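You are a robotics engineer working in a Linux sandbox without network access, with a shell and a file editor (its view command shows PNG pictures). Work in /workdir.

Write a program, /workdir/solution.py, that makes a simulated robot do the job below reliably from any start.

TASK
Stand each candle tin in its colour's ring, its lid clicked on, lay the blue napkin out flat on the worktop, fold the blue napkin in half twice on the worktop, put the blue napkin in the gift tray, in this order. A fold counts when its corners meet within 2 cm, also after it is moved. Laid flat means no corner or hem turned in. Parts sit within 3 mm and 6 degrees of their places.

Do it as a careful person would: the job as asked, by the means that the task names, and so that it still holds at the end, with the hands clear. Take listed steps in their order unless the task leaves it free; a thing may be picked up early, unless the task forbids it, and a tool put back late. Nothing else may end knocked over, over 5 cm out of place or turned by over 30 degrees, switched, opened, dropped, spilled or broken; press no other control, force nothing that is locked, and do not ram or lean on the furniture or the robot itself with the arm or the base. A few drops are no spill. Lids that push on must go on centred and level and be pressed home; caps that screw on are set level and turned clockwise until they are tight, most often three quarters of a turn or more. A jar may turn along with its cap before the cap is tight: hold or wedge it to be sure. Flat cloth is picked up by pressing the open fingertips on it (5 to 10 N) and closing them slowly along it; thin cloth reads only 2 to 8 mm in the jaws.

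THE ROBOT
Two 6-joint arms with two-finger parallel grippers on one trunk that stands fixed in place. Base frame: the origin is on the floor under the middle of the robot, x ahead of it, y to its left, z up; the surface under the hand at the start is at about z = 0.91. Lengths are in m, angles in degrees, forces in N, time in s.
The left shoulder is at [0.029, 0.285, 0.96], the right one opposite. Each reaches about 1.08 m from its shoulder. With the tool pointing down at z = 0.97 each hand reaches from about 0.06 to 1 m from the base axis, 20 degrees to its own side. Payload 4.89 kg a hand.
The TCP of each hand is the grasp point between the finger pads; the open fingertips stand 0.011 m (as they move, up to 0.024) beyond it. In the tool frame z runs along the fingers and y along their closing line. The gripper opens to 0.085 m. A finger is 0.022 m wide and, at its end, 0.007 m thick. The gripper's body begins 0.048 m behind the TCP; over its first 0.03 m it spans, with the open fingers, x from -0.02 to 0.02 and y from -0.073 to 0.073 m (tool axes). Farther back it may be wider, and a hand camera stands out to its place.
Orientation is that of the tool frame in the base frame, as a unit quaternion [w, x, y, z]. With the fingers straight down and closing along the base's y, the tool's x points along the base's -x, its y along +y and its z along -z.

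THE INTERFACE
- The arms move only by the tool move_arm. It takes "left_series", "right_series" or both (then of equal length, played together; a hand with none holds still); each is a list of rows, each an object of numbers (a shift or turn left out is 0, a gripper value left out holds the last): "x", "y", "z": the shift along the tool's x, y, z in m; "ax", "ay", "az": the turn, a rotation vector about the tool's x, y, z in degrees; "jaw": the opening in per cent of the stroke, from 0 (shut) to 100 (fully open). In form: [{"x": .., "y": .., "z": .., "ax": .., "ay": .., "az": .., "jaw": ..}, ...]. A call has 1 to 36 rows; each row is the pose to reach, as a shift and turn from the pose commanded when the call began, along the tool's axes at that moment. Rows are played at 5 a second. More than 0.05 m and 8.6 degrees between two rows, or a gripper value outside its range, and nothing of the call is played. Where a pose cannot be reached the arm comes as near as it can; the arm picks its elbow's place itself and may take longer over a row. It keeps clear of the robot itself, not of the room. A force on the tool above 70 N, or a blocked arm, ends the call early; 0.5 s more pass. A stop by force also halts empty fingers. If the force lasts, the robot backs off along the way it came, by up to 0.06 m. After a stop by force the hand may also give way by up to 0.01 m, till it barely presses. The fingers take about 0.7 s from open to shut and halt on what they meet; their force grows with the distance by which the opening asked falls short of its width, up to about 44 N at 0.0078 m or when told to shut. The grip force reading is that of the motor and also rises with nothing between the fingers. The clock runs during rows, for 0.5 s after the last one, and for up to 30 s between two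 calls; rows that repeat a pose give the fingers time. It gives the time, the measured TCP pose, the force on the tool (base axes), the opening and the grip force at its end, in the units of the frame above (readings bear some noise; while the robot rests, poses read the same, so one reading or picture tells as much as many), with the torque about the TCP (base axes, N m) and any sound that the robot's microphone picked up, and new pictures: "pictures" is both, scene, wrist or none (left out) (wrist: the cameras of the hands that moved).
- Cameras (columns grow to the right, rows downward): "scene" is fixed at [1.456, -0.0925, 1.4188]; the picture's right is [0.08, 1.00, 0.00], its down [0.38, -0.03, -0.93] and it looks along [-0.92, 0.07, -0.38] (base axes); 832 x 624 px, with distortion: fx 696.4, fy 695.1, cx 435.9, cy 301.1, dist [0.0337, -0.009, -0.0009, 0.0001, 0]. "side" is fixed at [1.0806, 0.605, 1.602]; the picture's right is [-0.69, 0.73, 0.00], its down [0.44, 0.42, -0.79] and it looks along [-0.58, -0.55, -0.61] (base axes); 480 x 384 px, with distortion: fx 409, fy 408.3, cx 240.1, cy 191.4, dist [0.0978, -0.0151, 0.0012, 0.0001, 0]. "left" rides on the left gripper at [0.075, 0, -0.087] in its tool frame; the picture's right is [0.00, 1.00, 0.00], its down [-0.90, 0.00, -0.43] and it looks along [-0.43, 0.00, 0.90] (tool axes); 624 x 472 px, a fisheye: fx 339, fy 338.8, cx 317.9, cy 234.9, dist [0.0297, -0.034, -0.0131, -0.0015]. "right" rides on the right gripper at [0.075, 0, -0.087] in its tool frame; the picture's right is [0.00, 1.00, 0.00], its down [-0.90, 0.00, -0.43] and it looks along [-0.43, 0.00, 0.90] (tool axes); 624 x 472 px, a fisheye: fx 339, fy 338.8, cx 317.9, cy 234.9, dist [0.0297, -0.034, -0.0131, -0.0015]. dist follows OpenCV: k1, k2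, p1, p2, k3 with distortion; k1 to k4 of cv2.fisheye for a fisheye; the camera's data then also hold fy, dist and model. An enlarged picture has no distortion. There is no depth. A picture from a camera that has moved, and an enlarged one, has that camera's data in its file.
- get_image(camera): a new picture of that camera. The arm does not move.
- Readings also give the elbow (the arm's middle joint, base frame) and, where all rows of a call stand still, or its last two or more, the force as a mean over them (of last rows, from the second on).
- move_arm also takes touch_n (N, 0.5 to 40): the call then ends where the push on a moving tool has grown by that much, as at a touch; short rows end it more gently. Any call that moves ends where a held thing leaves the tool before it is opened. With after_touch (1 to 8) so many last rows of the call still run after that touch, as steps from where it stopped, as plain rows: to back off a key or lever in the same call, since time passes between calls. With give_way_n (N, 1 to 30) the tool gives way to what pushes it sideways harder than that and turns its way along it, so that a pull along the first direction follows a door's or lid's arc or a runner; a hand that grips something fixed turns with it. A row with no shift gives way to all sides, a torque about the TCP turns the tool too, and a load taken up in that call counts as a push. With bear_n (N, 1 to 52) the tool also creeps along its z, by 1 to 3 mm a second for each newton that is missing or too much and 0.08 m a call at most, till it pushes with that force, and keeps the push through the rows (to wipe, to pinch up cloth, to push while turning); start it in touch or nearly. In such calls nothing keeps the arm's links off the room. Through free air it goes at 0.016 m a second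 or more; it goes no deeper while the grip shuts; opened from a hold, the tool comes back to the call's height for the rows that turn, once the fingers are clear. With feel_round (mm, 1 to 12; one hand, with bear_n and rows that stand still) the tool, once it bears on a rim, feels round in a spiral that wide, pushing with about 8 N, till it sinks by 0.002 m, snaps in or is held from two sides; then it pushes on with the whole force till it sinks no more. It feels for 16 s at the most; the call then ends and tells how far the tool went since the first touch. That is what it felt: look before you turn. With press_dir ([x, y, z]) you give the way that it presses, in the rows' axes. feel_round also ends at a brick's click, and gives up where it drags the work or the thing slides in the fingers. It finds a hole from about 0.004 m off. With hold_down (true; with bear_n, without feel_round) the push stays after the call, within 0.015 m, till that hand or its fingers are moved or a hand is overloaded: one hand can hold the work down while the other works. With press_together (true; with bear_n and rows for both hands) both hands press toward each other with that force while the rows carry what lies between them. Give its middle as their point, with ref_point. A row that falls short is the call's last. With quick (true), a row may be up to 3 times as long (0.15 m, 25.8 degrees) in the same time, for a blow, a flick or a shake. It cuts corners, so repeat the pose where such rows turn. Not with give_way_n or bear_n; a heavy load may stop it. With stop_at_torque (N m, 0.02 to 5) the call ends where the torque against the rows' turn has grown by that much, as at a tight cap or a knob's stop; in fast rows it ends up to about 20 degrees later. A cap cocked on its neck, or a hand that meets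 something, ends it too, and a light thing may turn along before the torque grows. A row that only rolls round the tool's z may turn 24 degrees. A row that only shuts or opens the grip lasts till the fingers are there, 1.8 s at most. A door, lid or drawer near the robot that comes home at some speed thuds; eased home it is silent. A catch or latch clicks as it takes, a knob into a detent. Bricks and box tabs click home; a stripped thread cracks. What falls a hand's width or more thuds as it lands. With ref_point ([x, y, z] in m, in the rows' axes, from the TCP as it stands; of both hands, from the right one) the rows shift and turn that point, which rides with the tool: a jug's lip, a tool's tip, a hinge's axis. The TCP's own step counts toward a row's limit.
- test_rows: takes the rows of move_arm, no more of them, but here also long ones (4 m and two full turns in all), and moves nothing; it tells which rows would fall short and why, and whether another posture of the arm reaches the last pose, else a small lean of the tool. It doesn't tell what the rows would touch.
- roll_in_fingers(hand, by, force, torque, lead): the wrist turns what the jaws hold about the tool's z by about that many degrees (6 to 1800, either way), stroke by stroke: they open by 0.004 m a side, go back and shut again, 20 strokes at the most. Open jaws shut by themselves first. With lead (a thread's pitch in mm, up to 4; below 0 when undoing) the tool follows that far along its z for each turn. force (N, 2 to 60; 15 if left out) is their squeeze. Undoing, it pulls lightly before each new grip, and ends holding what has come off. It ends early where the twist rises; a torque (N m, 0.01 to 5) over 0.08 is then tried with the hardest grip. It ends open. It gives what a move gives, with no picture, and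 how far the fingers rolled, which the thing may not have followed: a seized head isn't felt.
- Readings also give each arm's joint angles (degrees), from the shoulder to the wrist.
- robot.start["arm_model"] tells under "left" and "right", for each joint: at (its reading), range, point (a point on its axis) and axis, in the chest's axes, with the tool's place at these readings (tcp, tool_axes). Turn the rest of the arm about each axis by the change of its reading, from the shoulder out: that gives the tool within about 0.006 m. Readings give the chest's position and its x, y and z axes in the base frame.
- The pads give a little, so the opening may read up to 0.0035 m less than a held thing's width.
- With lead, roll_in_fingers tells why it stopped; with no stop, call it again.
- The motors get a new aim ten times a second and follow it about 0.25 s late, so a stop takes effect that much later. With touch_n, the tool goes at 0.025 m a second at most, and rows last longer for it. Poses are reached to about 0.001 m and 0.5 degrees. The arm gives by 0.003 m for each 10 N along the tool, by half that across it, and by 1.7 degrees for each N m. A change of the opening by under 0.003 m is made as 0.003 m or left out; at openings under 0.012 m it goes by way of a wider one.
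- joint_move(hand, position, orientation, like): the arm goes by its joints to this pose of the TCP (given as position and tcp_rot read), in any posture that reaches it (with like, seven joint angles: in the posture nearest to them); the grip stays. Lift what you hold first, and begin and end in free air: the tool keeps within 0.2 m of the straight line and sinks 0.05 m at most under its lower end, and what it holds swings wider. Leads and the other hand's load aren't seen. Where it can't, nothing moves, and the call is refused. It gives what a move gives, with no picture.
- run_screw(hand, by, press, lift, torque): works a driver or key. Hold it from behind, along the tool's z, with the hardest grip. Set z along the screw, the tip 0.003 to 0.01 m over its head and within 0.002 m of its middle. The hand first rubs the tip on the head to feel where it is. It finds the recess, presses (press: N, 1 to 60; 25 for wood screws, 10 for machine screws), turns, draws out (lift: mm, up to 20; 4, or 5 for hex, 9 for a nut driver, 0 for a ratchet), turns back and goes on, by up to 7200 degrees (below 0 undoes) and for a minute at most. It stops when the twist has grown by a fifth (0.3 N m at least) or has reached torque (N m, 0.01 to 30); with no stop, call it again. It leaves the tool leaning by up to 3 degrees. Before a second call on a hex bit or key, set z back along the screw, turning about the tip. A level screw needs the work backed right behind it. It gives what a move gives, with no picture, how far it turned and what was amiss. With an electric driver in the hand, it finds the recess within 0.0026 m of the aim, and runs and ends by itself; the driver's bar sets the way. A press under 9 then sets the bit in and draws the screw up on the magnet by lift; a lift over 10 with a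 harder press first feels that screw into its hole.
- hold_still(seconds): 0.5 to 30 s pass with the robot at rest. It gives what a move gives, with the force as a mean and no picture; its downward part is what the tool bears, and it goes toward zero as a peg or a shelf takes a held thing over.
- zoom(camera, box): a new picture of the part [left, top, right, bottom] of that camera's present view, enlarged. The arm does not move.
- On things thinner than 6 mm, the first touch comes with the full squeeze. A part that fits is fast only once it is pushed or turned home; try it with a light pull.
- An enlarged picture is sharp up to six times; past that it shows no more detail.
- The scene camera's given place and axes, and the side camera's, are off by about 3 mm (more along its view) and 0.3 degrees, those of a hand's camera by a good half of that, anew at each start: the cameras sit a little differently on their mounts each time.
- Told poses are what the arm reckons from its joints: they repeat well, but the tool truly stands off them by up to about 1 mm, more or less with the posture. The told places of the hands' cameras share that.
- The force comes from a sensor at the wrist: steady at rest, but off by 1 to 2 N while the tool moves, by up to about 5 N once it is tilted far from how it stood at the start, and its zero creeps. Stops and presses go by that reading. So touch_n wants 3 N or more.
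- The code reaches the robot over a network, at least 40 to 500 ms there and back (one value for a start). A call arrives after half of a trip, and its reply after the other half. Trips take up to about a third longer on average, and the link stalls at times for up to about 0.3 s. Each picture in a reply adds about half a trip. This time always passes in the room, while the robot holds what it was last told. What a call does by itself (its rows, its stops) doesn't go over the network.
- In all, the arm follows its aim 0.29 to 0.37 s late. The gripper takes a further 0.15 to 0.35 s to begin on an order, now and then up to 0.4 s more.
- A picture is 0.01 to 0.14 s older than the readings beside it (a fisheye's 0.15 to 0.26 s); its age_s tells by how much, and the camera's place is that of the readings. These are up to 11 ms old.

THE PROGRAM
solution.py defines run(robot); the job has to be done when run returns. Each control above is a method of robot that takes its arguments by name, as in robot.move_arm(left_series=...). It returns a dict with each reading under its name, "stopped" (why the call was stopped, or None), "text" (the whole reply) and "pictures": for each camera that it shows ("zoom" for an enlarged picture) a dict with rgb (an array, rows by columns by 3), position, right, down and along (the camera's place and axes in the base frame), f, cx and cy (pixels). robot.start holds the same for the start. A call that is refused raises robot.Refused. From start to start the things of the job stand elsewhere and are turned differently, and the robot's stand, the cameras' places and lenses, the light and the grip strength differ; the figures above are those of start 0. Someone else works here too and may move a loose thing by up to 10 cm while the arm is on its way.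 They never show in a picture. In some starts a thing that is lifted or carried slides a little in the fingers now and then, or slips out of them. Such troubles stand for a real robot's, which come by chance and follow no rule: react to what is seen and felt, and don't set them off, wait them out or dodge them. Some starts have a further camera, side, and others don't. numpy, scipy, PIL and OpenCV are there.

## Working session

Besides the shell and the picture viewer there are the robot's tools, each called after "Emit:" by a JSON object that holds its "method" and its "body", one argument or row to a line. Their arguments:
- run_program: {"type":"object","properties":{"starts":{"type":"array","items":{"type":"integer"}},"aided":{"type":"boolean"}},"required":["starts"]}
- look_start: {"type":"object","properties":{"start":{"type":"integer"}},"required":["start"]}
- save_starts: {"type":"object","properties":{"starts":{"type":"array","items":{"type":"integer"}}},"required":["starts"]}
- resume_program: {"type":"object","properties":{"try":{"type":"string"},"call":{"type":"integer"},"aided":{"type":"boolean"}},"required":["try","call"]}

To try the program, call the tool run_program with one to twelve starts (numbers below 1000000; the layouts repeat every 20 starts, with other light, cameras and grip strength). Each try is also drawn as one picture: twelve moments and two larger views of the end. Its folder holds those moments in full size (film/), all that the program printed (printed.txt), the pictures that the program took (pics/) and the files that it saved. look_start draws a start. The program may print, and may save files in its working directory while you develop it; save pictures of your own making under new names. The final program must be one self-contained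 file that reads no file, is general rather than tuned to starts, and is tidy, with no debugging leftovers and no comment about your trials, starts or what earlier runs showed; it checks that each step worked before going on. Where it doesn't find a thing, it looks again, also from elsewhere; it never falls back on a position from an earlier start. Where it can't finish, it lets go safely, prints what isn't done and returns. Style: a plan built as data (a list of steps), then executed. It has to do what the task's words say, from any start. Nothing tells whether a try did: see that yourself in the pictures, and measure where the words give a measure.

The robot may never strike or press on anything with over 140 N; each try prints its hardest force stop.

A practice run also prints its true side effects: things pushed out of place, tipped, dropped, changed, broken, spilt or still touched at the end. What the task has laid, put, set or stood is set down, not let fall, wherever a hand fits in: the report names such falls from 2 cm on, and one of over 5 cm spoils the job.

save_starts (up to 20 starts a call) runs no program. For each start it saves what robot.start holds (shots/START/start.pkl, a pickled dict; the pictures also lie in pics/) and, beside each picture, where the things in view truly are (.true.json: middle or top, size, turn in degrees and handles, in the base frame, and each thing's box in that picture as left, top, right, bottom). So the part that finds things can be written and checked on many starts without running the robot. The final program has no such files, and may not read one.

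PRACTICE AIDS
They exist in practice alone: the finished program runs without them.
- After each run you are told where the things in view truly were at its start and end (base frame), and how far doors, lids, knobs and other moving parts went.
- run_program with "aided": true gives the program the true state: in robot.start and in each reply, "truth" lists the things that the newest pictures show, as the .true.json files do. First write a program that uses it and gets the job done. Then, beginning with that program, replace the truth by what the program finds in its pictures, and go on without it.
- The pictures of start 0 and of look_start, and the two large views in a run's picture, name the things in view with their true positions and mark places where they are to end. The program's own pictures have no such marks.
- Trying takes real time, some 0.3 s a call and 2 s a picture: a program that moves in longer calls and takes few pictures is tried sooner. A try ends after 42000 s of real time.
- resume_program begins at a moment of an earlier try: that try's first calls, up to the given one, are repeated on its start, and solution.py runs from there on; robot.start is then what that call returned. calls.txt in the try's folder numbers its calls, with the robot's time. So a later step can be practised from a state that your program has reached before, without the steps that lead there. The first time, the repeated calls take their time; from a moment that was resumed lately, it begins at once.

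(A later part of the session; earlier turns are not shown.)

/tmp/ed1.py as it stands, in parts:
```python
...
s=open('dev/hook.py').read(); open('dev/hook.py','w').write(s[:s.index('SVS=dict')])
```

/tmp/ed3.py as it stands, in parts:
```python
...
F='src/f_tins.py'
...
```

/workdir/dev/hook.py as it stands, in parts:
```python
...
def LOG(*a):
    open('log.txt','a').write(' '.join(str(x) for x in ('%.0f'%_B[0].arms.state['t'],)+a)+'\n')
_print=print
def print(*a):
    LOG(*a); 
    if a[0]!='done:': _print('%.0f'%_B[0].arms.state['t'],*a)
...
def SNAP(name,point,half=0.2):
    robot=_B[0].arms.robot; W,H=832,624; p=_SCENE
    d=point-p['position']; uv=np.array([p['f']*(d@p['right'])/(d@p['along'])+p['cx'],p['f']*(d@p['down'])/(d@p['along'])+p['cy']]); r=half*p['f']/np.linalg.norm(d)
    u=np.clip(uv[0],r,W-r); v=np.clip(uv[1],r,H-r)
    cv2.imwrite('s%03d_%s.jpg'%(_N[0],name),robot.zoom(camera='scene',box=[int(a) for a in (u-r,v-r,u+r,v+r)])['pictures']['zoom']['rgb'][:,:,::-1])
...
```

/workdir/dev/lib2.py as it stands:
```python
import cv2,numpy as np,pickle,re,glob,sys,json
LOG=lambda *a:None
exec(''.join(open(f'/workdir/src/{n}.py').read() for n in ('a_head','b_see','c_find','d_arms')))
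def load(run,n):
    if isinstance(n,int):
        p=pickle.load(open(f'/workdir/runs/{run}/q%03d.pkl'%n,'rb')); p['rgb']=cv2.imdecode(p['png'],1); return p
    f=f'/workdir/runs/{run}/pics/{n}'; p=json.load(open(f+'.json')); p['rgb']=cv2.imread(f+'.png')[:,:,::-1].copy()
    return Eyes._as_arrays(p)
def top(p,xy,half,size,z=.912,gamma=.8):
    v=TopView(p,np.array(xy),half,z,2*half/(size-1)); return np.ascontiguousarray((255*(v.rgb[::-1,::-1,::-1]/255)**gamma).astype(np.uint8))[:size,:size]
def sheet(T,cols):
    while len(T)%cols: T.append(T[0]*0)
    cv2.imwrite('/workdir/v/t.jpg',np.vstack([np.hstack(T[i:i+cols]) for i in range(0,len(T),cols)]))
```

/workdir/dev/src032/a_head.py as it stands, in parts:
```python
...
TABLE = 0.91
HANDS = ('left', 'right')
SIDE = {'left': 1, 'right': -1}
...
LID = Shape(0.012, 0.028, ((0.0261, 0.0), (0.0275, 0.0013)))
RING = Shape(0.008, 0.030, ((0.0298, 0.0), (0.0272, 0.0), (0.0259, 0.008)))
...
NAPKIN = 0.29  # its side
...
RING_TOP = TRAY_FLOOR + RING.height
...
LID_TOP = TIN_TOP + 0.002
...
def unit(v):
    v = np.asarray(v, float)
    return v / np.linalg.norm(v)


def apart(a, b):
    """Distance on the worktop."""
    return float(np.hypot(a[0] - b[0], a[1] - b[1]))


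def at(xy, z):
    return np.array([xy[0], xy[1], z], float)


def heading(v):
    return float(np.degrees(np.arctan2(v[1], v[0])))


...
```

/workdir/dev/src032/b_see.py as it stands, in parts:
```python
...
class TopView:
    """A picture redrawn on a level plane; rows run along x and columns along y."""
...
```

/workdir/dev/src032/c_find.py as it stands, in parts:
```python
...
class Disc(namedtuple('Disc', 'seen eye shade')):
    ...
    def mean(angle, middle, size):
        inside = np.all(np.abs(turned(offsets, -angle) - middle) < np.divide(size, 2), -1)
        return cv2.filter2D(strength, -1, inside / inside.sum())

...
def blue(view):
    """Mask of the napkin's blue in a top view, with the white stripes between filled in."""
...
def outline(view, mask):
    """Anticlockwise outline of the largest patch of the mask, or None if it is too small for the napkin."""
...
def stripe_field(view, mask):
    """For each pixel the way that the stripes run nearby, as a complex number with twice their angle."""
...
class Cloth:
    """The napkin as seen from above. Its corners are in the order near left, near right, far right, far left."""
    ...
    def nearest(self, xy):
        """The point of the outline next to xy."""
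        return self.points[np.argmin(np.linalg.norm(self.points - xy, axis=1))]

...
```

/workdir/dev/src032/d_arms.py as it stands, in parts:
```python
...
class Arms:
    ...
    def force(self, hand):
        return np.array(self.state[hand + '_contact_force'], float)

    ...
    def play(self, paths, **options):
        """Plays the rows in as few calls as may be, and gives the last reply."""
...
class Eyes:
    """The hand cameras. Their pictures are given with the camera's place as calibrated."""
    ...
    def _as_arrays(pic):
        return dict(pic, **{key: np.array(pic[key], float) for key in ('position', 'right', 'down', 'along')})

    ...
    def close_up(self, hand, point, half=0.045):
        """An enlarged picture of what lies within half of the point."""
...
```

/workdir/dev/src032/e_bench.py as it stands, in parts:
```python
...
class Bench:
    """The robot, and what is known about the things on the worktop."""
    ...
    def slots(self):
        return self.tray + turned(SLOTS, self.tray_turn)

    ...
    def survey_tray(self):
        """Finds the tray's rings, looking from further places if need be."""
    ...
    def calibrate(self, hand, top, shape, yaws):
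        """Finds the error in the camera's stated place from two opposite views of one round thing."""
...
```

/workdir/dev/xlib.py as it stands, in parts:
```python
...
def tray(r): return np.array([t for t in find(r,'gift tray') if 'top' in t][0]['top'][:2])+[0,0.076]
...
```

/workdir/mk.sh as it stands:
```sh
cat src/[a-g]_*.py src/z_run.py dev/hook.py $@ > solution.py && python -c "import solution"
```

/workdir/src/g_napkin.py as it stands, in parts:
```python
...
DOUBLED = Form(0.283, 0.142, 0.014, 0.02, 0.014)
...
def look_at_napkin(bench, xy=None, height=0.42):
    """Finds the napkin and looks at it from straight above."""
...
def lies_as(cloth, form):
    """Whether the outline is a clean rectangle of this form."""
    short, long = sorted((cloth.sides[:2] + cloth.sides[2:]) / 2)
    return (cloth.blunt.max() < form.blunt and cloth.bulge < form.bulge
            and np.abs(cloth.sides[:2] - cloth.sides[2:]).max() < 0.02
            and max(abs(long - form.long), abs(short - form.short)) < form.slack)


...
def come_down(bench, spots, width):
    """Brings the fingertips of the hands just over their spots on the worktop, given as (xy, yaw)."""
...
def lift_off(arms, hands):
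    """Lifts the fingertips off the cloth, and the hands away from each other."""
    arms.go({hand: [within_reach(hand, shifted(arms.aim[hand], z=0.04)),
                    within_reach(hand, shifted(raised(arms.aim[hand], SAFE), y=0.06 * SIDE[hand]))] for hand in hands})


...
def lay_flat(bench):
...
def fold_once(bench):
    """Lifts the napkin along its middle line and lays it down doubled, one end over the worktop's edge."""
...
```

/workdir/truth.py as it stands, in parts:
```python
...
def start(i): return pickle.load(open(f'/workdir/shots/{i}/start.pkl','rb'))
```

```bash
cd /workdir && python - <<'E'
import sys; sys.path.insert(0,'dev')
from lib2 import *
R='035_start407'
def raw(n,box=None):
    im=load(R,n)['rgb'][:,:,::-1]; im=(255*(im/255.)**.7).astype(np.uint8)
    if box: im=im[box[1]:box[3],box[0]:box[2]]
    return cv2.resize(im,(400,400),interpolation=cv2.INTER_CUBIC)
T=[top(load(R,9),(.6,.02),.14,400),top(load(R,10),(.6,.02),.14,400),top(load(R,12),(.52,.15),.08,400),raw(13,(76,0,548,472)),raw(14,(76,0,548,472)),top(load(R,15),(.7,.03),.08,400)]
sheet(T,3)
E
cat runs/035_start407/calls.txt | sed -n 25,85p | cut -c1-110
```

```text
25 59.9 s move_arm
26 61.9 s move_arm
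27 64.0 s move_arm
28 65.6 s move_arm
29 67.1 s move_arm
30 72.3 s move_arm
31 72.7 s get_image
32 78.3 s move_arm
33 79.9 s move_arm
34 81.3 s move_arm
35 86.2 s move_arm
36 87.8 s move_arm
37 89.4 s move_arm
38 93.1 s move_arm
39 96.1 s move_arm
40 101.5 s move_arm
41 103.1 s move_arm
42 105.0 s move_arm
43 108.6 s move_arm
44 108.9 s get_image
45 113.0 s move_arm
46 114.6 s move_arm
47 116.0 s move_arm
48 117.6 s move_arm
49 120.9 s move_arm
50 122.6 s move_arm
51 126.2 s move_arm
52 126.6 s get_image
53 130.7 s move_arm
54 132.3 s move_arm
55 133.9 s move_arm
56 143.5 s move_arm
57 145.1 s move_arm
58 147.4 s move_arm
59 149.1 s move_arm
60 153.9 s move_arm
61 154.3 s get_image
62 158.9 s move_arm
63 159.4 s get_image
64 161.3 s move_arm
65 163.7 s move_arm
66 166.5 s move_arm
67 168.7 s move_arm
68 169.1 s get_image
69 175.0 s move_arm
70 176.2 s move_arm
71 178.5 s move_arm
72 180.3 s move_arm
73 184.9 s move_arm
74 187.3 s move_arm
75 190.4 s move_arm
76 193.2 s move_arm
77 195.2 s move_arm
78 197.2 s move_arm
79 201.2 s move_arm
80 201.7 s get_image
81 207.6 s move_arm
82 208.8 s move_arm
83 211.0 s move_arm
84 212.6 s move_arm
85 217.8 s move_arm
```

View /workdir/v/t.jpg

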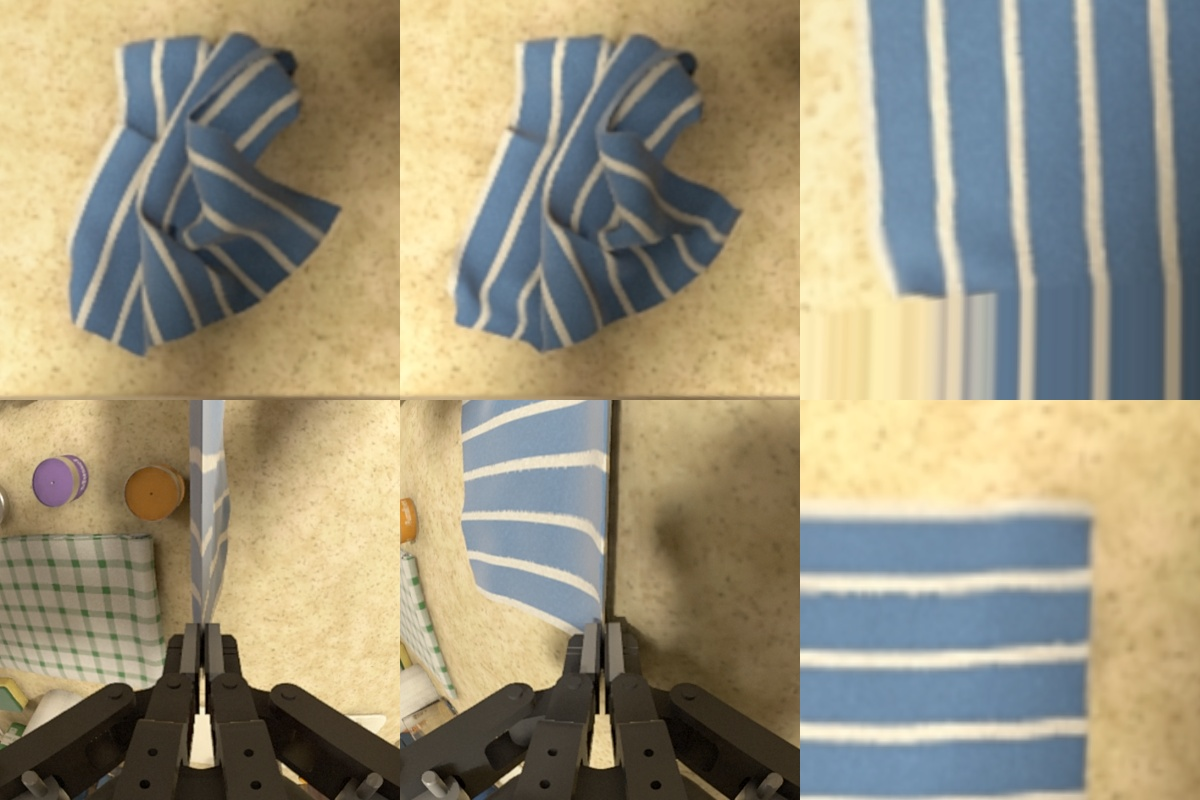

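```bash
cd /workdir && cat > dev/res.py <<'E'

# resume harness: rebuild the bench
def resumed(robot,filled=True):
    robot.start['pictures']={h:robot.get_image(camera=h)['pictures'][h] for h in HANDS}
    robot.start.update({k:v for k,v in robot.hold_still(seconds=.5).items() if k!='pictures'})
    global _SCENE
    _SCENE=Eyes._as_arrays(robot.get_image(camera='scene')['pictures']['scene'])
    b=Bench(robot); b.filled=[filled]*4; b.survey_tray()
    b.calibrate('left',at(b.slots()[0],LID_TOP if filled else RING_TOP),LID if filled else RING,(-90,90)); b.survey_tray()
    b.middle=b.tray[1]-.47
    b.edge=round((b.tray[0]-.148-.007)/.05)*.05+.011; LOG('edge',b.edge,b.eyes.error)
    return b
def report(pat):
    import re
    _print(''.join(l[:200].rstrip()+'\n' for l in open('log.txt') if re.search(pat,l)))
def ZOOM(b,name,point,half=.04,hand='left'):
    cv2.imwrite('z_%s.jpg'%name,b.eyes.close_up(hand,point,half)['rgb'][:,:,::-1])
E
cat > dev/r2.py <<'E'
def run(robot):
    b=resumed(robot,False); b.hem_faces=(-1,0)
    c=look_at_napkin(b); SNAP('before',at(c.corners[0],.915),.06)
    try:
        lay_flat(b); SNAP('after',at(b.cloth.corners[0],.915),.06)
        fold_once(b)
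    except Trouble as t: print(t)
    report('TRUE|AT|half')
E
./mk.sh dev/res.py dev/r2.py
```

```text
(no output)
```

Emit:
{"method": "resume_program", "body": {
  "try": "035_start407",
  "call": 52,
  "aided": true
}}

```text
start 407: the program ran to its end; ended at 248 s after 56 calls; force stops 0; side effects: none; picture: runs/036_start407/film.png
truly, at the start (base frame, m): candle tin middle [0.502, -0.166, 0.927], turned 44.0 degrees; candle tin middle [0.541, -0.283, 0.927], turned 179.0 degrees; candle tin middle [0.683, -0.153, 0.927], turned -151.0 degrees; candle tin middle [0.665, -0.25, 0.927], turned -171.0 degrees; tin lid middle [0.535, -0.359, 0.916], turned -86.0 degrees; tin lid middle [0.51, -0.497, 0.916], turned -85.0 degrees; tin lid middle [0.68, -0.368, 0.916], turned -55.0 degrees; tin lid middle [0.588, -0.487, 0.916], turned -79.0 degrees; blue napkin middle [0.624, 0.022, 0.924], its own corners [[0.65, 0.06, 0.911], [0.703, -0.018, 0.911], [0.595, -0.08, 0.911], [0.525, 0.096, 0.911]], 33% lying open; worktop top [0.85, 0.12, 0.91], turned -90.0 degrees; gift tray top [0.605, 0.364, 0.914], turned -90.0 degrees; gift tray middle [0.605, 0.44, 0.922], turned -90.0 degrees; scallop shell middle [0.776, 0.316, 0.919], turned -134.0 degrees; whelk shell middle [0.761, 0.372, 0.923], turned 64.0 degrees; whelk shell middle [0.835, 0.325, 0.926], turned 69.0 degrees; cockle shell middle [0.76, 0.422, 0.921], turned -74.0 degrees
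truly, at the end (base frame, m): candle tin middle [0.502, -0.166, 0.927], turned 44.0 degrees; candle tin middle [0.541, -0.283, 0.927], turned 179.0 degrees; candle tin middle [0.683, -0.153, 0.927], turned -151.0 degrees; candle tin middle [0.665, -0.25, 0.927], turned -171.0 degrees; tin lid middle [0.535, -0.359, 0.916], turned -86.0 degrees; tin lid middle [0.51, -0.497, 0.916], turned -85.0 degrees; tin lid middle [0.68, -0.368, 0.916], turned -55.0 degrees; tin lid middle [0.588, -0.487, 0.916], turned -79.0 degrees; blue napkin middle [0.593, 0.065, 0.912], its own corners [[0.739, -0.006, 0.925], [0.449, -0.006, 0.91], [0.447, 0.001, 0.906], [0.738, 0.003, 0.921]], 49% lying open; worktop top [0.85, 0.12, 0.91], turned -90.0 degrees; gift tray top [0.605, 0.364, 0.914], turned -90.0 degrees; tea towel middle [0.84, -0.325, 0.913], its own corners [[0.726, -0.492, 0.911], [0.731, -0.49, 0.913], [0.73, -0.484, 0.914], [0.73, -0.479, 0.916]], 27% lying open; top linen drawer unit drawer middle [0.692, -0.255, 0.776], slid to -0.0 (shut 0.0, open 0.475)
truly, parts that move: kitchen scale tare button slides from 0 (shut) to 2 (open) mm: -0 at the start, -0 to -0 on the way, -0 at the end; top linen drawer unit drawer slides from 0 (shut) to 475 (open) mm: -0 at the start, -0 to -0 on the way, -0 at the end
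156   TRUE [[775, 217, 911], [789, -69, 911], [498, -91, 911], [479, 192, 911]] open 0.98 top 0.92 d [284 286 292 297 405 414]
159   TRUE [[775, 217, 911], [789, -69, 911], [498, -91, 911], [479, 192, 911]] open 0.98 top 0.92 d [284 286 292 297 405 414]
179 half 0.12915628102483076
192   TRUE [[703, 227, 911], [718, -65, 911], [450, -82, 884], [452, 207, 873]] open 0.89 top 0.916 d [255 270 289 292 382 400]
209   TRUE [[777, 226, 911], [781, -67, 911], [488, -75, 911], [488, 216, 911]] open 0.99 top 0.919 d [289 291 293 293 407 417]
228 half 0.13606862874878659 True 0.21350735 0.061962962
232 AT f1hang q9 [[741, -96, 948], [450, -104, 946], [445, -94, 952], [739, -95, 956]] tips [[729, -97, 1079], [456, -94, 1080]]
238 AT f1held q10 [[738, -6, 926], [448, -8, 909], [445, -1, 906], [737, 4, 922]] tips [[728, 125, 922], [456, 125, 921]]
247   TRUE [[739, -6, 925], [449, -6, 910], [447, 1, 906], [738, 3, 921]] open 0.49 top 0.925 d [  8  10 289 290 291 293]
```

```bash
cd /workdir && cat > dev/r2.py <<'E'
def run(robot):
    b=resumed(robot,False); b.hem_faces=(-1,0); arms=b.arms
    c=look_at_napkin(b); SNAP('before',at(c.corners[0],.915),.06)
    try:
        spots={}
        for h,k in zip(HANDS,(0,1)):
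            out=unit(c.corners[k]-c.centre)
            spots[h]=(c.nearest(c.corners[k])-.008*out,(heading(out)+90)%180-90-90*SIDE[h])
        come_down(b,spots,0.0)
        arms.play({h:[(arms.aim[h],None)]*15 for h in HANDS},bear_n=25)
        LOG('half',arms.force('left'),arms.force('right'))
        lift_off(arms,HANDS)
        b.cloth=look_at_napkin(b); SNAP('after',at(b.cloth.corners[0],.915),.06)
        fold_once(b)
    except Trouble as t: print(t)
    report('TRUE|AT|half')
E
./mk.sh dev/res.py dev/r2.py
```

```text
(no output)
```

Emit:
{"method": "resume_program", "body": {
  "try": "035_start407",
  "call": 52,
  "aided": true
}}

```text
start 407: the program ran to its end; ended at 222 s after 40 calls; force stops 0; side effects: none; picture: runs/037_start407/film.png
truly, at the start (base frame, m): candle tin middle [0.502, -0.166, 0.927], turned 44.0 degrees; candle tin middle [0.541, -0.283, 0.927], turned 179.0 degrees; candle tin middle [0.683, -0.153, 0.927], turned -151.0 degrees; candle tin middle [0.665, -0.25, 0.927], turned -171.0 degrees; tin lid middle [0.535, -0.359, 0.916], turned -86.0 degrees; tin lid middle [0.51, -0.497, 0.916], turned -85.0 degrees; tin lid middle [0.68, -0.368, 0.916], turned -55.0 degrees; tin lid middle [0.588, -0.487, 0.916], turned -79.0 degrees; blue napkin middle [0.624, 0.022, 0.924], its own corners [[0.65, 0.06, 0.911], [0.703, -0.018, 0.911], [0.595, -0.08, 0.911], [0.525, 0.096, 0.911]], 33% lying open; worktop top [0.85, 0.12, 0.91], turned -90.0 degrees; gift tray top [0.605, 0.364, 0.914], turned -90.0 degrees; gift tray middle [0.605, 0.44, 0.922], turned -90.0 degrees; scallop shell middle [0.776, 0.316, 0.919], turned -134.0 degrees; whelk shell middle [0.761, 0.372, 0.923], turned 64.0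 degrees; whelk shell middle [0.835, 0.325, 0.926], turned 69.0 degrees; cockle shell middle [0.76, 0.422, 0.921], turned -74.0 degrees
truly, at the end (base frame, m): candle tin middle [0.502, -0.166, 0.927], turned 44.0 degrees; candle tin middle [0.541, -0.283, 0.927], turned 179.0 degrees; candle tin middle [0.683, -0.153, 0.927], turned -151.0 degrees; candle tin middle [0.665, -0.25, 0.927], turned -171.0 degrees; tin lid middle [0.535, -0.359, 0.916], turned -86.0 degrees; tin lid middle [0.51, -0.497, 0.916], turned -85.0 degrees; tin lid middle [0.68, -0.368, 0.916], turned -55.0 degrees; tin lid middle [0.588, -0.487, 0.916], turned -79.0 degrees; blue napkin middle [0.593, 0.064, 0.911], its own corners [[0.745, 0.002, 0.912], [0.453, -0.006, 0.911], [0.444, 0.001, 0.903], [0.729, -0.014, 0.917]], 51% lying open; worktop top [0.85, 0.12, 0.91], turned -90.0 degrees; gift tray top [0.605, 0.364, 0.914], turned -90.0 degrees; tea towel middle [0.84, -0.325, 0.913], its own corners [[0.726, -0.492, 0.911], [0.731, -0.49, 0.913], [0.73, -0.484, 0.914], [0.73, -0.479, 0.916]], 27% lying open; top linen drawer unit drawer middle [0.692, -0.255, 0.776], slid to -0.0 (shut 0.0, open 0.475)
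truly, parts that move: top linen drawer unit drawer slides from 0 (shut) to 475 (open) mm: -0 at the start, -0 to -0 on the way, -0 at the end; kitchen scale tare button slides from 0 (shut) to 2 (open) mm: -0 at the start, -0 to -0 on the way, -0 at the end
156   TRUE [[775, 217, 911], [789, -69, 911], [498, -91, 911], [479, 192, 911]] open 0.98 top 0.92 d [284 286 292 297 405 414]
170 half [-1.2  1.7 24.9] [-3.3 -3.4 23.6]
176   TRUE [[775, 217, 911], [789, -69, 911], [497, -91, 911], [479, 197, 911]] open 0.98 top 0.919 d [286 289 293 297 408 415]
200 half 0.13205636335925908 True 0.17517696 0.079830706
205 AT f1hang q7 [[749, -83, 961], [458, -105, 947], [446, -91, 950], [727, -95, 940]] tips [[724, -96, 1080], [459, -95, 1080]]
210 AT f1held q8 [[748, 3, 912], [455, -7, 911], [446, 1, 904], [731, -13, 917]] tips [[723, 125, 922], [459, 125, 922]]
221   TRUE [[745, 2, 912], [453, -6, 911], [444, 1, 903], [729, -14, 917]] open 0.51 top 0.923 d [ 14  23 276 286 292 301]
```

```bash
cd /workdir && python - <<'E'
import sys; sys.path.insert(0,'dev')
from lib2 import *
T=[cv2.resize(cv2.imread(f)[150:474],(624,324)) for r in ('036','037') for f in sorted(glob.glob(f'runs/{r}_start407/s0*.jpg'))]
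sheet(T,2)
E
```

```text
(no output)
```

View /workdir/v/t.jpg

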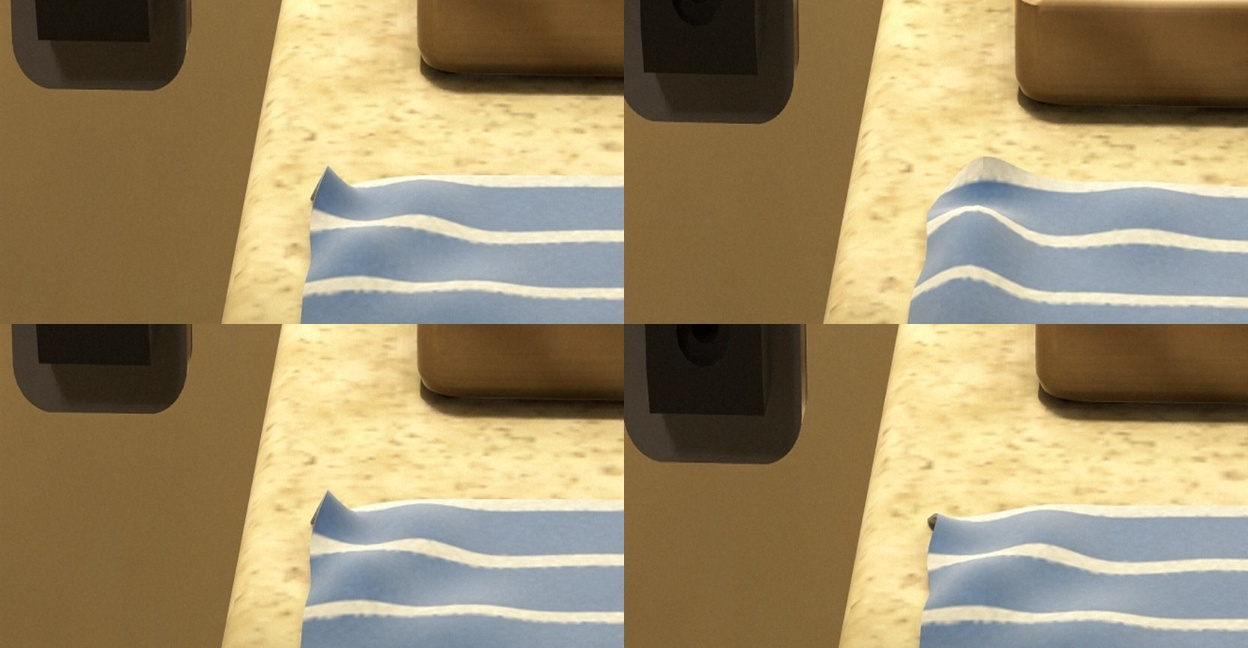

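```bash
cd /workdir; cut -c1-250 runs/037_start407/log.txt | tail -18; sed -n '/^7[0-9]\|^8[0-9]/p' runs/037_start407/calls.txt | tr '\n' ';'; for d in runs/035_start4* runs/032_start1031; do echo -n "${d: -4} "; grep "fold_once" $d/log.txt 2>/dev/null| head -1 | cut -c1-120; done; python - <<'E'
import sys; sys.path.insert(0,'dev')
from lib2 import *
def raw(R,n,box=(76,0,548,472)):
    im=load(R,n)['rgb'][:,:,::-1]; im=(255*(im/255.)**.7).astype(np.uint8)
    if box: im=im[box[1]:box[3],box[0]:box[2]]
    return cv2.resize(im,(400,400),interpolation=cv2.INTER_CUBIC)
R='037_start407'; S='036_start407'
T=[top(load(R,6),(.63,.06),.18,400),raw(R,7,(198,60,438,300)),top(load(R,9),(.6,.06),.17,400),top(load(S,8),(.63,.06),.18,400),raw(S,9,(198,60,438,300)),top(load(S,11),(.6,.06),.17,400)]
sheet(T,3)
E
```

```text
138   fit q2 ring [0.5565 0.5013 0.9196] [ 0.5  2.3 -3.4] 0.0 0.54
146   fit q3 ring [0.559  0.501  0.9192] [ 3.   2.  -3.8] 0.0 0.5
151 edge 0.461 {'left': array([-0.00017306,  0.00124584, -0.00362378]), 'right': array([0., 0., 0.])}
156 CLOTH q5 [] sides [285 285 279 295] bulge 9 area 0.965 turn 2 blunt 6 [[482, 194], [498, -90], [782, -69], [777, 210]]
156   TRUE [[775, 217, 911], [789, -69, 911], [498, -91, 911], [479, 192, 911]] open 0.98 top 0.92 d [284 286 292 297 405 414]
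170 half [-1.2  1.7 24.9] [-3.3 -3.4 23.6]
176 CLOTH q6 [] sides [285 284 279 293] bulge 9 area 0.965 turn 2 blunt 5 [[484, 195], [498, -90], [781, -70], [777, 210]]
176   TRUE [[775, 217, 911], [789, -69, 911], [497, -91, 911], [479, 197, 911]] open 0.98 top 0.919 d [286 289 293 297 408 415]
196 held [(0.0017, 26.1, [-0.3, -1.0, 0.3]), (0.002, 28.4, [-0.2, 0.6, 0.1])]
200 held [(0.0017, 26.2, [-0.1, -3.3, 0.4]), (0.002, 28.8, [0.4, 1.4, 0.3])]
200 half 0.13205636335925908 True 0.17517696 0.079830706
205 held [(0.0017, 26.1, [-2.2, 0.1, 0.3]), (0.002, 28.9, [1.5, -1.9, -0.2])]
205 AT f1hang q7 [[749, -83, 961], [458, -105, 947], [446, -91, 950], [727, -95, 940]] tips [[724, -96, 1080], [459, -95, 1080]]
210 held [(0.0017, 26.0, [-0.9, -0.6, 2.4]), (0.002, 28.7, [1.6, 0.0, 0.6])]
210 AT f1held q8 [[748, 3, 912], [455, -7, 911], [446, 1, 904], [731, -13, 917]] tips [[723, 125, 922], [459, 125, 922]]
221 CLOTH q9 ['fold_once'] sides [139 287 141 287] bulge 12 area 0.479 turn -2 blunt 15 [[450, 141], [452, 2], [739, -12], [736, 129]]
221   TRUE [[745, 2, 912], [453, -6, 911], [444, 1, 903], [729, -14, 917]] open 0.51 top 0.923 d [ 14  23 276 286 292 301]
221 near end [0.0114 0.0091] True
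70 164.1 s move_arm;71 165.5 s move_arm;72 169.6 s move_arm;73 171.3 s move_arm;74 176.2 s move_arm;75 176.5 s get_image;76 177.2 s zoom;77 181.3 s move_arm;78 182.9 s move_arm;79 184.5 s move_arm;80 194.1 s move_arm;81 195.7 s move_arm;82 198.9 s move_arm;83 200.3 s move_arm;84 205.1 s move_arm;85 205.5 s get_image;86 210.1 s move_arm;87 210.5 s get_image;88 213.2 s move_arm;89 215.6 s move_arm;t400 128 CLOTH q14 ['fold_once'] sides [142 287 141 284] bulge 4 area 0.480 turn -0 blunt 3 [[444, 142], [442, -1], [730, -5]
t402 118 CLOTH q14 ['fold_once'] sides [142 288 141 283] bulge 5 area 0.477 turn -0 blunt 6 [[396, 84], [392, -58], [679, -58
t403 140 CLOTH q14 ['fold_once'] sides [141 285 140 284] bulge 5 area 0.473 turn -0 blunt 3 [[495, 140], [494, 0], [779, -2],
t405 136 CLOTH q14 ['fold_once'] sides [139 281 138 284] bulge 5 area 0.462 turn 0 blunt 2 [[545, 85], [550, -55], [831, -56]
t407 169 CLOTH q15 ['fold_once'] sides [142 283 143 285] bulge 5 area 0.474 turn -0 blunt 4 [[446, 142], [450, 0], [733, -6],
t408 141 CLOTH q14 ['fold_once'] sides [139 284 140 283] bulge 6 area 0.472 turn 0 blunt 2 [[543, 136], [543, -3], [827, -6],
t409 129 CLOTH q14 ['fold_once'] sides [143 286 140 283] bulge 6 area 0.472 turn 0 blunt 3 [[444, 136], [446, -7], [731, -9],
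t411 128 CLOTH q14 ['fold_once'] sides [141 288 141 286] bulge 5 area 0.475 turn 0 blunt 4 [[344, 34], [345, -107], [632, -10
t414 192 CLOTH q18 ['fold_once'] sides [143 290 142 283] bulge 5 area 0.481 turn 0 blunt 5 [[448, 37], [440, -107], [730, -10
t415 148 CLOTH q14 ['fold_once'] sides [144 291 138 281] bulge 5 area 0.472 turn -0 blunt 3 [[494, 89], [488, -55], [779, -53
t418 134 CLOTH q14 ['fold_once'] sides [142 286 141 286] bulge 5 area 0.473 turn -0 blunt 6 [[396, 138], [396, -4], [683, -4]
t419 120 CLOTH q14 ['fold_once'] sides [139 288 141 283] bulge 4 area 0.472 turn -0 blunt 3 [[497, 37], [494, -102], [782, -1
1031 
```

View /workdir/v/t.jpg

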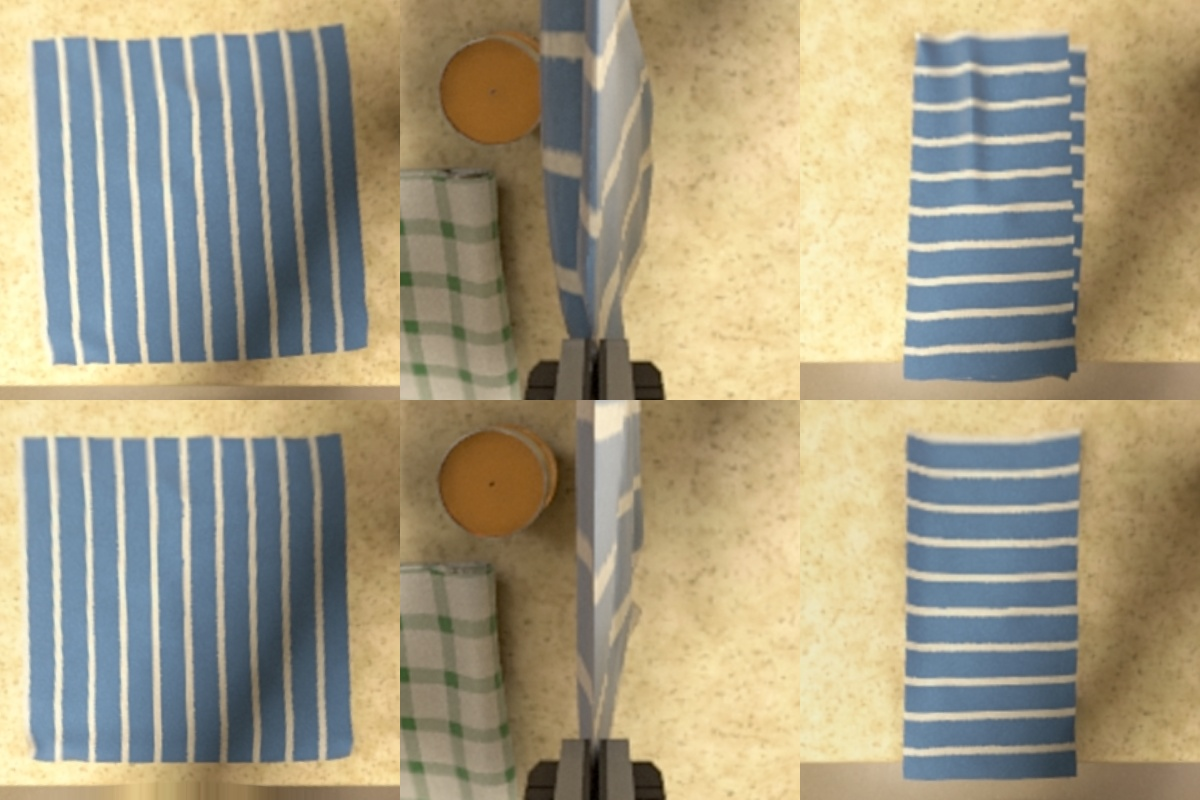

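```bash
cd /workdir && cat > dev/t_mid.py <<'E'
import sys,glob,re,ast,numpy as np
A=[]
for run in sys.argv[1:]:
  for d in sorted(glob.glob(f'runs/{run}_start*')):
    L=open(d+'/log.txt').read().split('\n'); last=None
    for i,l in enumerate(L):
        if 'CLOTH' in l and 'TRUE' in L[i+1]:
            V=np.array(ast.literal_eval(l[l.index('[['):])); T=np.array(ast.literal_eval(re.search(r'\[\[.*\]\]',L[i+1])[0]))
            if 'lay_flat' in l: last=V,T
            elif 'fold_once' in l and last:
                v,t=last; last=None; o=[np.argmin(np.linalg.norm(t[:,:2]-c,axis=1)) for c in v]; e=v[:,0]-t[o,0]; F=T[o]
                Ls=[np.linalg.norm(t[o[0]]-t[o[3]]),np.linalg.norm(t[o[1]]-t[o[2]])]
                ang=lambda a:np.degrees(np.arctan2(a[1],a[0])); tt=t[o]
                sh=ang(tt[0]+tt[3]-tt[1]-tt[2])-90-ang(tt[2]+tt[3]-tt[0]-tt[1])
                A.append([*e,*Ls,sh*5.06,*(F[0]-F[3])[:2],*(F[1]-F[2])[:2]])
                print(d[-3:],o,'err nl nr fr fl',e,'len',np.round(Ls).astype(int),'shear %.0f'%(sh*5.06),'L',F[0]-F[3],'R',F[1]-F[2],*re.findall(r'b\w+ \d+',l))
A=np.array(A); print(A.mean(0).round(1),A.std(0).round(1))
E
python dev/t_mid.py 021 027 035 | sed 's/np.int64(\([0-9]\))/\1/g'; cat dev/t_len2.py | head -30
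```

```text
201 [3, 2, 1, 0] err nl nr fr fl [ 1 -1 -6 -4] len [294 294] shear -5 L [-3  3 -1] R [ -3   3 -15] bulge 4 blunt 2
204 [3, 2, 1, 0] err nl nr fr fl [ 0  0 -2 -5] len [293 291] shear -9 L [-3  4 -1] R [ -4  -1 -17] bulge 5 blunt 4
206 [3, 2, 1, 0] err nl nr fr fl [ 4  5 -5 -2] len [293 296] shear -4 L [-2  2 -1] R [-4  7 -3] bulge 4 blunt 2
208 [3, 2, 1, 0] err nl nr fr fl [ 1  1 -8 -2] len [293 294] shear -9 L [-5  3 -1] R [-8  3 -3] bulge 6 blunt 1
210 [3, 2, 1, 0] err nl nr fr fl [-1 -1  0 -5] len [293 272] shear 5 L [5 3 0] R [  7 -20   1] bulge 5 blunt 6
210 [2, 3, 0, 1] err nl nr fr fl [-9  6  3 10] len [268 286] shear 18 L [16  0 -1] R [22 15  1] bulge 4 blunt 3
212 [3, 2, 1, 0] err nl nr fr fl [ 1  1 -7 -7] len [296 295] shear -3 L [ 2  4 -1] R [-3  4 -4] bulge 4 blunt 5
214 [3, 2, 1, 0] err nl nr fr fl [10 -6  0 -3] len [295 290] shear -2 L [-12  -1   0] R [ -4   2 -19] bulge 6 blunt 4
216 [3, 2, 1, 0] err nl nr fr fl [ 3  2 -4  0] len [294 296] shear -8 L [-3  3 -1] R [-10   4   0] bulge 4 blunt 3
217 [3, 2, 1, 0] err nl nr fr fl [ 7  1 -7 -5] len [296 298] shear -7 L [-6 15  0] R [-6  3 -5] bulge 5 blunt 2
218 [3, 2, 1, 0] err nl nr fr fl [ 2  1 -7 -3] len [295 294] shear -4 L [-1  2 -1] R [-6  8 -5] bulge 5 blunt 8
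280 [3, 2, 1, 0] err nl nr fr fl [ 3  3 -5 -4] len [295 295] shear -7 L [-1  3 -1] R [-4  4 -8] bulge 4 blunt 4
282 [3, 2, 1, 0] err nl nr fr fl [ 1 -1 -3 -6] len [293 291] shear -2 L [-3  3 -1] R [ 1  2 -7] bulge 5 blunt 2
283 [3, 2, 1, 0] err nl nr fr fl [ 1  1 -5 -2] len [293 295] shear -9 L [-4  3 -3] R [-8  3 -5] bulge 4 blunt 3
285 [3, 2, 1, 0] err nl nr fr fl [  2   1 -10  -4] len [294 294] shear -7 L [-2  3 -1] R [-5  3 -6] bulge 5 blunt 4
287 [3, 2, 1, 0] err nl nr fr fl [ 2  2 -9  0] len [296 297] shear -9 L [-20  18   0] R [-3  3 -6] bulge 5 blunt 3
289 [3, 2, 1, 0] err nl nr fr fl [ 4  3 -8 -4] len [295 295] shear -4 L [ 0  3 -2] R [-4  4 -7] bulge 6 blunt 3
290 [3, 2, 1, 0] err nl nr fr fl [ 3  2 -1 -4] len [296 294] shear -6 L [-1  5 -1] R [ -2   1 -14] bulge 5 blunt 2
291 [3, 2, 1, 0] err nl nr fr fl [ 1  3 -3 -5] len [295 293] shear -10 L [-2  3 -1] R [-9  1 -7] bulge 5 blunt 4
293 [3, 2, 1, 0] err nl nr fr fl [ 2  2 -3 -4] len [294 295] shear -4 L [-1  4 -2] R [ 1  3 -9] bulge 4 blunt 1
294 [3, 2, 1, 0] err nl nr fr fl [-1  2  1 -6] len [294 290] shear -8 L [-3  4 -1] R [  2  -4 -24] bulge 5 blunt 5
299 [3, 2, 1, 0] err nl nr fr fl [ 1  1 -4 -4] len [294 293] shear -10 L [-3  2 -4] R [ -7  -2 -20] bulge 4 blunt 4
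400 [3, 2, 1, 0] err nl nr fr fl [ 3 -1 -7 -4] len [294 296] shear -5 L [-2  3 -3] R [ -4   3 -11] bulge 4 blunt 3
402 [3, 2, 1, 0] err nl nr fr fl [ 3  0 -1 -4] len [293 287] shear -6 L [-2  4 -1] R [ -2   0 -18] bulge 5 blunt 6
403 [3, 2, 1, 0] err nl nr fr fl [ 2  3 -7 -4] len [293 295] shear -7 L [-1  3 -2] R [-6  3 -6] bulge 5 blunt 3
405 [3, 2, 1, 0] err nl nr fr fl [ 4  3 -8 -1] len [294 295] shear -9 L [-5  2 -1] R [-7  4 -9] bulge 5 blunt 2
407 [3, 2, 1, 0] err nl nr fr fl [ 1  0 -8  1] len [297 292] shear -6 L [-16  20   2] R [-1 10 -6] bulge 5 blunt 4
408 [3, 2, 1, 0] err nl nr fr fl [ 2  3 -9 -5] len [293 296] shear -7 L [-3  2 -1] R [-7  4 -8] bulge 6 blunt 2
409 [3, 2, 1, 0] err nl nr fr fl [ 1  3 -8 -2] len [292 295] shear -6 L [-2  5 -2] R [-4  4 -8] bulge 6 blunt 3
411 [3, 2, 1, 0] err nl nr fr fl [ 3  7 -3 -3] len [293 295] shear -6 L [-2  3 -2] R [ -3   1 -13] bulge 5 blunt 4
414 [3, 2, 1, 0] err nl nr fr fl [ 2  4  3 -5] len [292 286] shear 4 L [ 5  5 -1] R [ 4 -1 -5] bulge 5 blunt 5
415 [3, 2, 1, 0] err nl nr fr fl [ 3  2 -6 -5] len [294 291] shear 4 L [-4  3 -4] R [ 9  3 -9] bulge 5 blunt 3
418 [3, 2, 1, 0] err nl nr fr fl [ 3  3 -6 -2] len [294 294] shear -3 L [ 0  3 -1] R [-1  5 -3] bulge 5 blunt 6
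419 [3, 2, 1, 0] err nl nr fr fl [ 5  3  0 -2] len [294 291] shear -7 L [ 0  2 -1] R [ -5  -2 -20] bulge 4 blunt 3
[  2.1   1.7  -4.5  -3.1 293.4 292.8  -4.7  -2.5   4.2  -2.5   2.4] [2.8 2.3 3.5 2.9 4.5 4.7 5.5 5.7 4.4 5.9 5.2]
import sys,glob,re,numpy as np,ast
for run in sys.argv[1:]:
  for f in sorted(glob.glob(f'runs/{run}_start*/log.txt')):
    L=open(f).read().split('\n'); out=''
    for i,l in enumerate(L[:-1]):
        if 'CLOTH' in l and 'TRUE' in L[i+1] and "fold_once" in l:
            s=np.array(re.search(r'sides \[([^\]]*)\]',l).group(1).split(),int)
            if not (125<s[0]<175 and s[1]>260): continue
            C=np.array(ast.literal_eval(re.search(r'TRUE (\[\[.*\]\])',L[i+1]).group(1))); o=np.argsort(C[:,0])
            for a,b in (sorted(o[:2]),sorted(o[2:])[::-1]): out+=' %s=%d'%((C[a]-C[b]).tolist(),np.linalg.norm(C[a]-C[b]))
            out+=' ;'
    if out: print(run,f.split('/')[1][9:],out[:150])
```

```bash
cd /workdir && ls runs/032_start1031/pics | grep png | tail -12 | tr '\n' ' '; cat > dev/t_out.py <<'E'
import sys; sys.path.insert(0,'/workdir/dev')
from lib2 import *
import os
def cloths(run,last=11):
    for f in sorted(glob.glob(f'/workdir/runs/{run}/pics/*_[lr]*.png'),key=lambda f:int(os.path.basename(f).split('_')[0]))[-last:]:
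        n=os.path.basename(f)[:-4]; p=load(run,n)
        ray=unit(p['along']-.28*p['down']); g=(p['position']-ray*(p['position'][2]-TABLE)/ray[2])[:2]
        if p['position'][2]<1.19: continue
        v=TopView(p,g,.3,TABLE+.002); m=blue(v); pts=outline(v,m)
        if pts is None: continue
        c=Cloth(v,m,pts)
        if apart(c.centre,g)<.12: yield n,p,c
if __name__=='__main__':
    T=[]
    for n,p,c in cloths(sys.argv[1]):
        print(n,np.round(c.sides*1000),'bulge %.0f'%(c.bulge*1000),np.round(c.blunt*1000),np.round(c.corners*1000).astype(int).tolist()); T.append(top(p,c.centre,.18,330))
    sheet(T,4)
E
python dev/t_out.py 032_start1031
```

```text
274_right.png 287_right.png 301_right.png 310_left.png 325_left.png 335_left.png 342_left.png 344_left.png 355_right.png 357_left.png 359_left.png 372_left.png 287_right [190. 152. 148. 202.] bulge 67 [ 0.  9. 27.  0.] [[381, -70], [478, -234], [619, -176], [580, -33]]
301_right [283. 265. 280. 245.] bulge 11 [6. 3. 1. 1.] [[350, 59], [349, -224], [613, -199], [594, 80]]
310_left [283. 280. 277. 281.] bulge 6 [4. 3. 0. 1.] [[394, 71], [393, -212], [673, -199], [675, 77]]
325_left [138. 298. 139. 281.] bulge 6 [1. 5. 1. 4.] [[351, 34], [343, -104], [641, -97], [632, 42]]
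342_left [142. 146. 145. 139.] bulge 4 [1. 3. 3. 2.] [[345, 34], [343, -108], [489, -105], [484, 39]]
355_right [141. 138. 143. 138.] bulge 3 [2. 1. 2. 1.] [[343, 34], [345, -107], [483, -104], [481, 38]]
357_left [141. 142. 142. 137.] bulge 4 [0. 2. 1. 1.] [[346, 34], [344, -107], [486, -104], [482, 38]]
372_left [146. 146. 148. 138.] bulge 5 [1. 4. 3. 0.] [[432, 287], [431, 140], [577, 144], [569, 292]]
```

View /workdir/v/t.jpg

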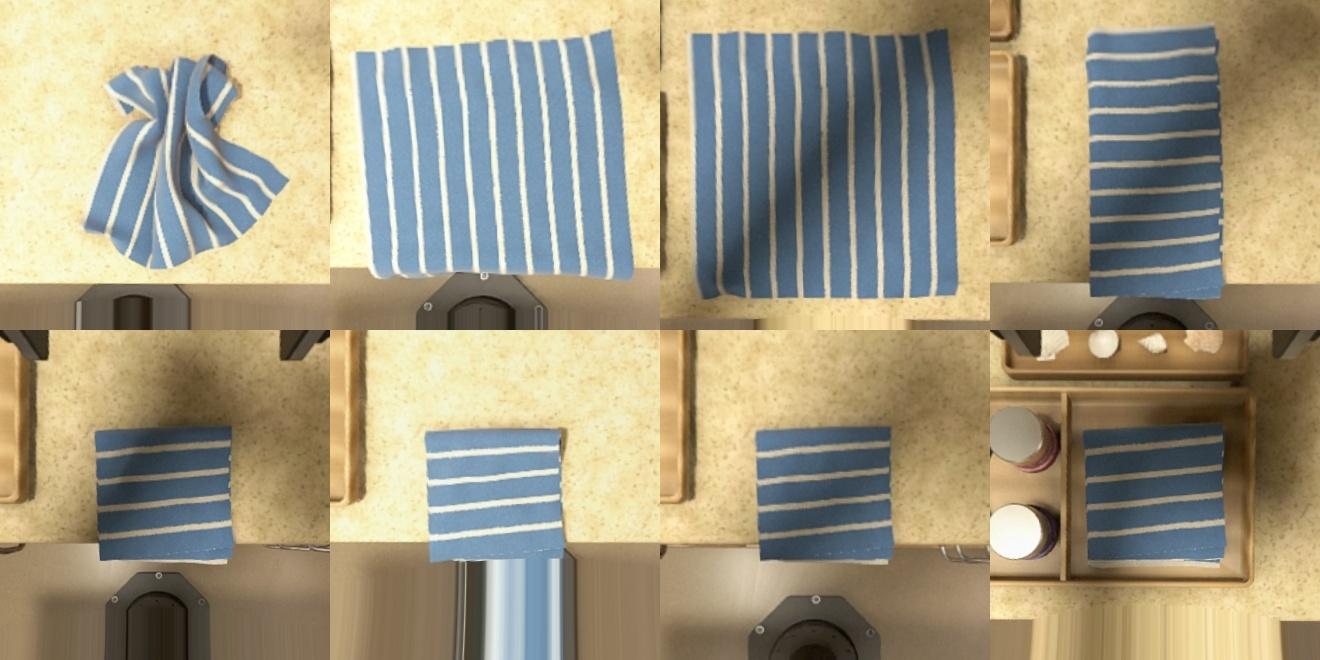

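```bash
cd /workdir && cat > dev/t_shear.py <<'E'
import sys; sys.path.insert(0,'/workdir/dev')
from t_out import *
def shear(c):
    stripes=np.angle(-np.sum(stripe_field(c.view,c.mask)*c.mask))/2
    return NAPKIN*np.tan(stripes-np.radians(heading(c.corners[3]-c.corners[0])))
A=[]
for run in sys.argv[1:]:
  for d in sorted(glob.glob(f'runs/{run}_start*')):
    if not os.path.exists(d+'/log.txt'):
        for n,p,c in cloths(d[5:]):
            if lies_as(c,DOUBLED) if 0 else (.125<c.sides[0]<.16 and c.sides[1]>.26): print(d[5:],'%.0f'%(shear(c)*1000),'dlen %.0f'%((c.sides[1]-c.sides[3])*1000),end='; '); break
        continue
    L=open(d+'/log.txt').read().split('\n')
    for i,l in enumerate(L):
        if 'CLOTH' in l and 'fold_once' in l and 'TRUE' in L[i+1]:
            V=np.array(ast.literal_eval(l[l.index('[['):]))/1000; T=np.array(ast.literal_eval(re.search(r'\[\[.*\]\]',L[i+1])[0]))
            p=load(d[5:],int(re.search(r'q(\d+)',l)[1])); v=TopView(p,V.mean(0),.3,TABLE+.002); m=blue(v)*(v.xy[...,0]>V[:,0].min()-.04); c=Cloth(v,m,outline(v,m))
            A.append([shear(c)*1000,(T[0,0]-T[3,0]+T[1,0]-T[2,0])/2])
            print(d[-3:],'%.0f'%A[-1][0],'true',T[0,0]-T[3,0],T[1,0]-T[2,0],'dlen %.0f'%((c.sides[1]-c.sides[3])*1000),end='; ')
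A=np.array(A); print(np.polyfit(A[:,0],A[:,1],1),np.corrcoef(A.T)[0,1],(A[:,0]-A[:,1]).mean(),(A[:,0]-A[:,1]).std())
E
python dev/t_shear.py 021 027 035 036 037 032
```

```text
Traceback (most recent call last):
  File "/workdir/dev/t_shear.py", line 16, in <module>
    V=np.array(ast.literal_eval(l[l.index('[['):]))/1000; T=np.array(ast.literal_eval(re.search(r'\[\[.*\]\]',L[i+1])[0]))
               ^^^
NameError: name 'ast' is not defined. Did you mean: 'at'? Or did you forget to import 'ast'?
```

```bash
cd /workdir && sed -i '1s/import sys;/import sys,ast;/' dev/t_shear.py && python dev/t_shear.py 021 027 035 036 037 032
```

```text
201 4 true 3 3 dlen 0; 204 6 true 3 4 dlen 3; 206 2 true 2 4 dlen -5; 208 11 true 5 8 dlen 1; 210 -7 true -5 -7 dlen 1; 210 -7 true -22 -16 dlen 0; 212 8 true -2 3 dlen 6; 214 15 true 12 4 dlen 7; 216 15 true 3 10 dlen 2; 217 11 true 6 6 dlen 6; 218 6 true 1 6 dlen 3; 280 9 true 1 4 dlen 4; 282 7 true 3 -1 dlen 7; 283 9 true 4 8 dlen -0; 285 9 true 2 5 dlen 5; 287 9 true 20 3 dlen 1; 289 9 true 0 4 dlen 2; 290 6 true 1 2 dlen 1; 291 10 true 2 9 dlen 8; 293 4 true 1 -1 dlen 0; 294 1 true 3 -2 dlen 3; 299 11 true 3 7 dlen 5; 400 9 true 2 4 dlen 4; 402 4 true 2 2 dlen 6; 403 11 true 1 6 dlen 1; 405 9 true 5 7 dlen -4; 407 7 true 16 1 dlen -2; 408 11 true 3 7 dlen 1; 409 10 true 2 4 dlen 2; 411 8 true 2 3 dlen 3; 414 -7 true -5 -4 dlen 7; 415 3 true 4 -9 dlen 9; 418 7 true 0 1 dlen 2; 419 8 true 0 5 dlen 5; 407 7 true 1 2 dlen -1; 407 24 true 16 9 dlen 0; 032_start1020 9 dlen 3; 032_start1022 7 dlen 7; 032_start1023 10 dlen 0; 032_start1025 8 dlen 4; 032_start1027 9 dlen -2; 032_start1028 14 dlen 8; 032_start1029 8 dlen 4; 032_start1031 11 dlen 17; 032_start1034 0 dlen 3; 032_start1035 1 dlen 2; 032_start1038 12 dlen -1; 032_start1039 10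 dlen 8; [ 0.73528588 -2.59136279] 0.817216392921722 4.504334307830392 3.3627289851355306
```

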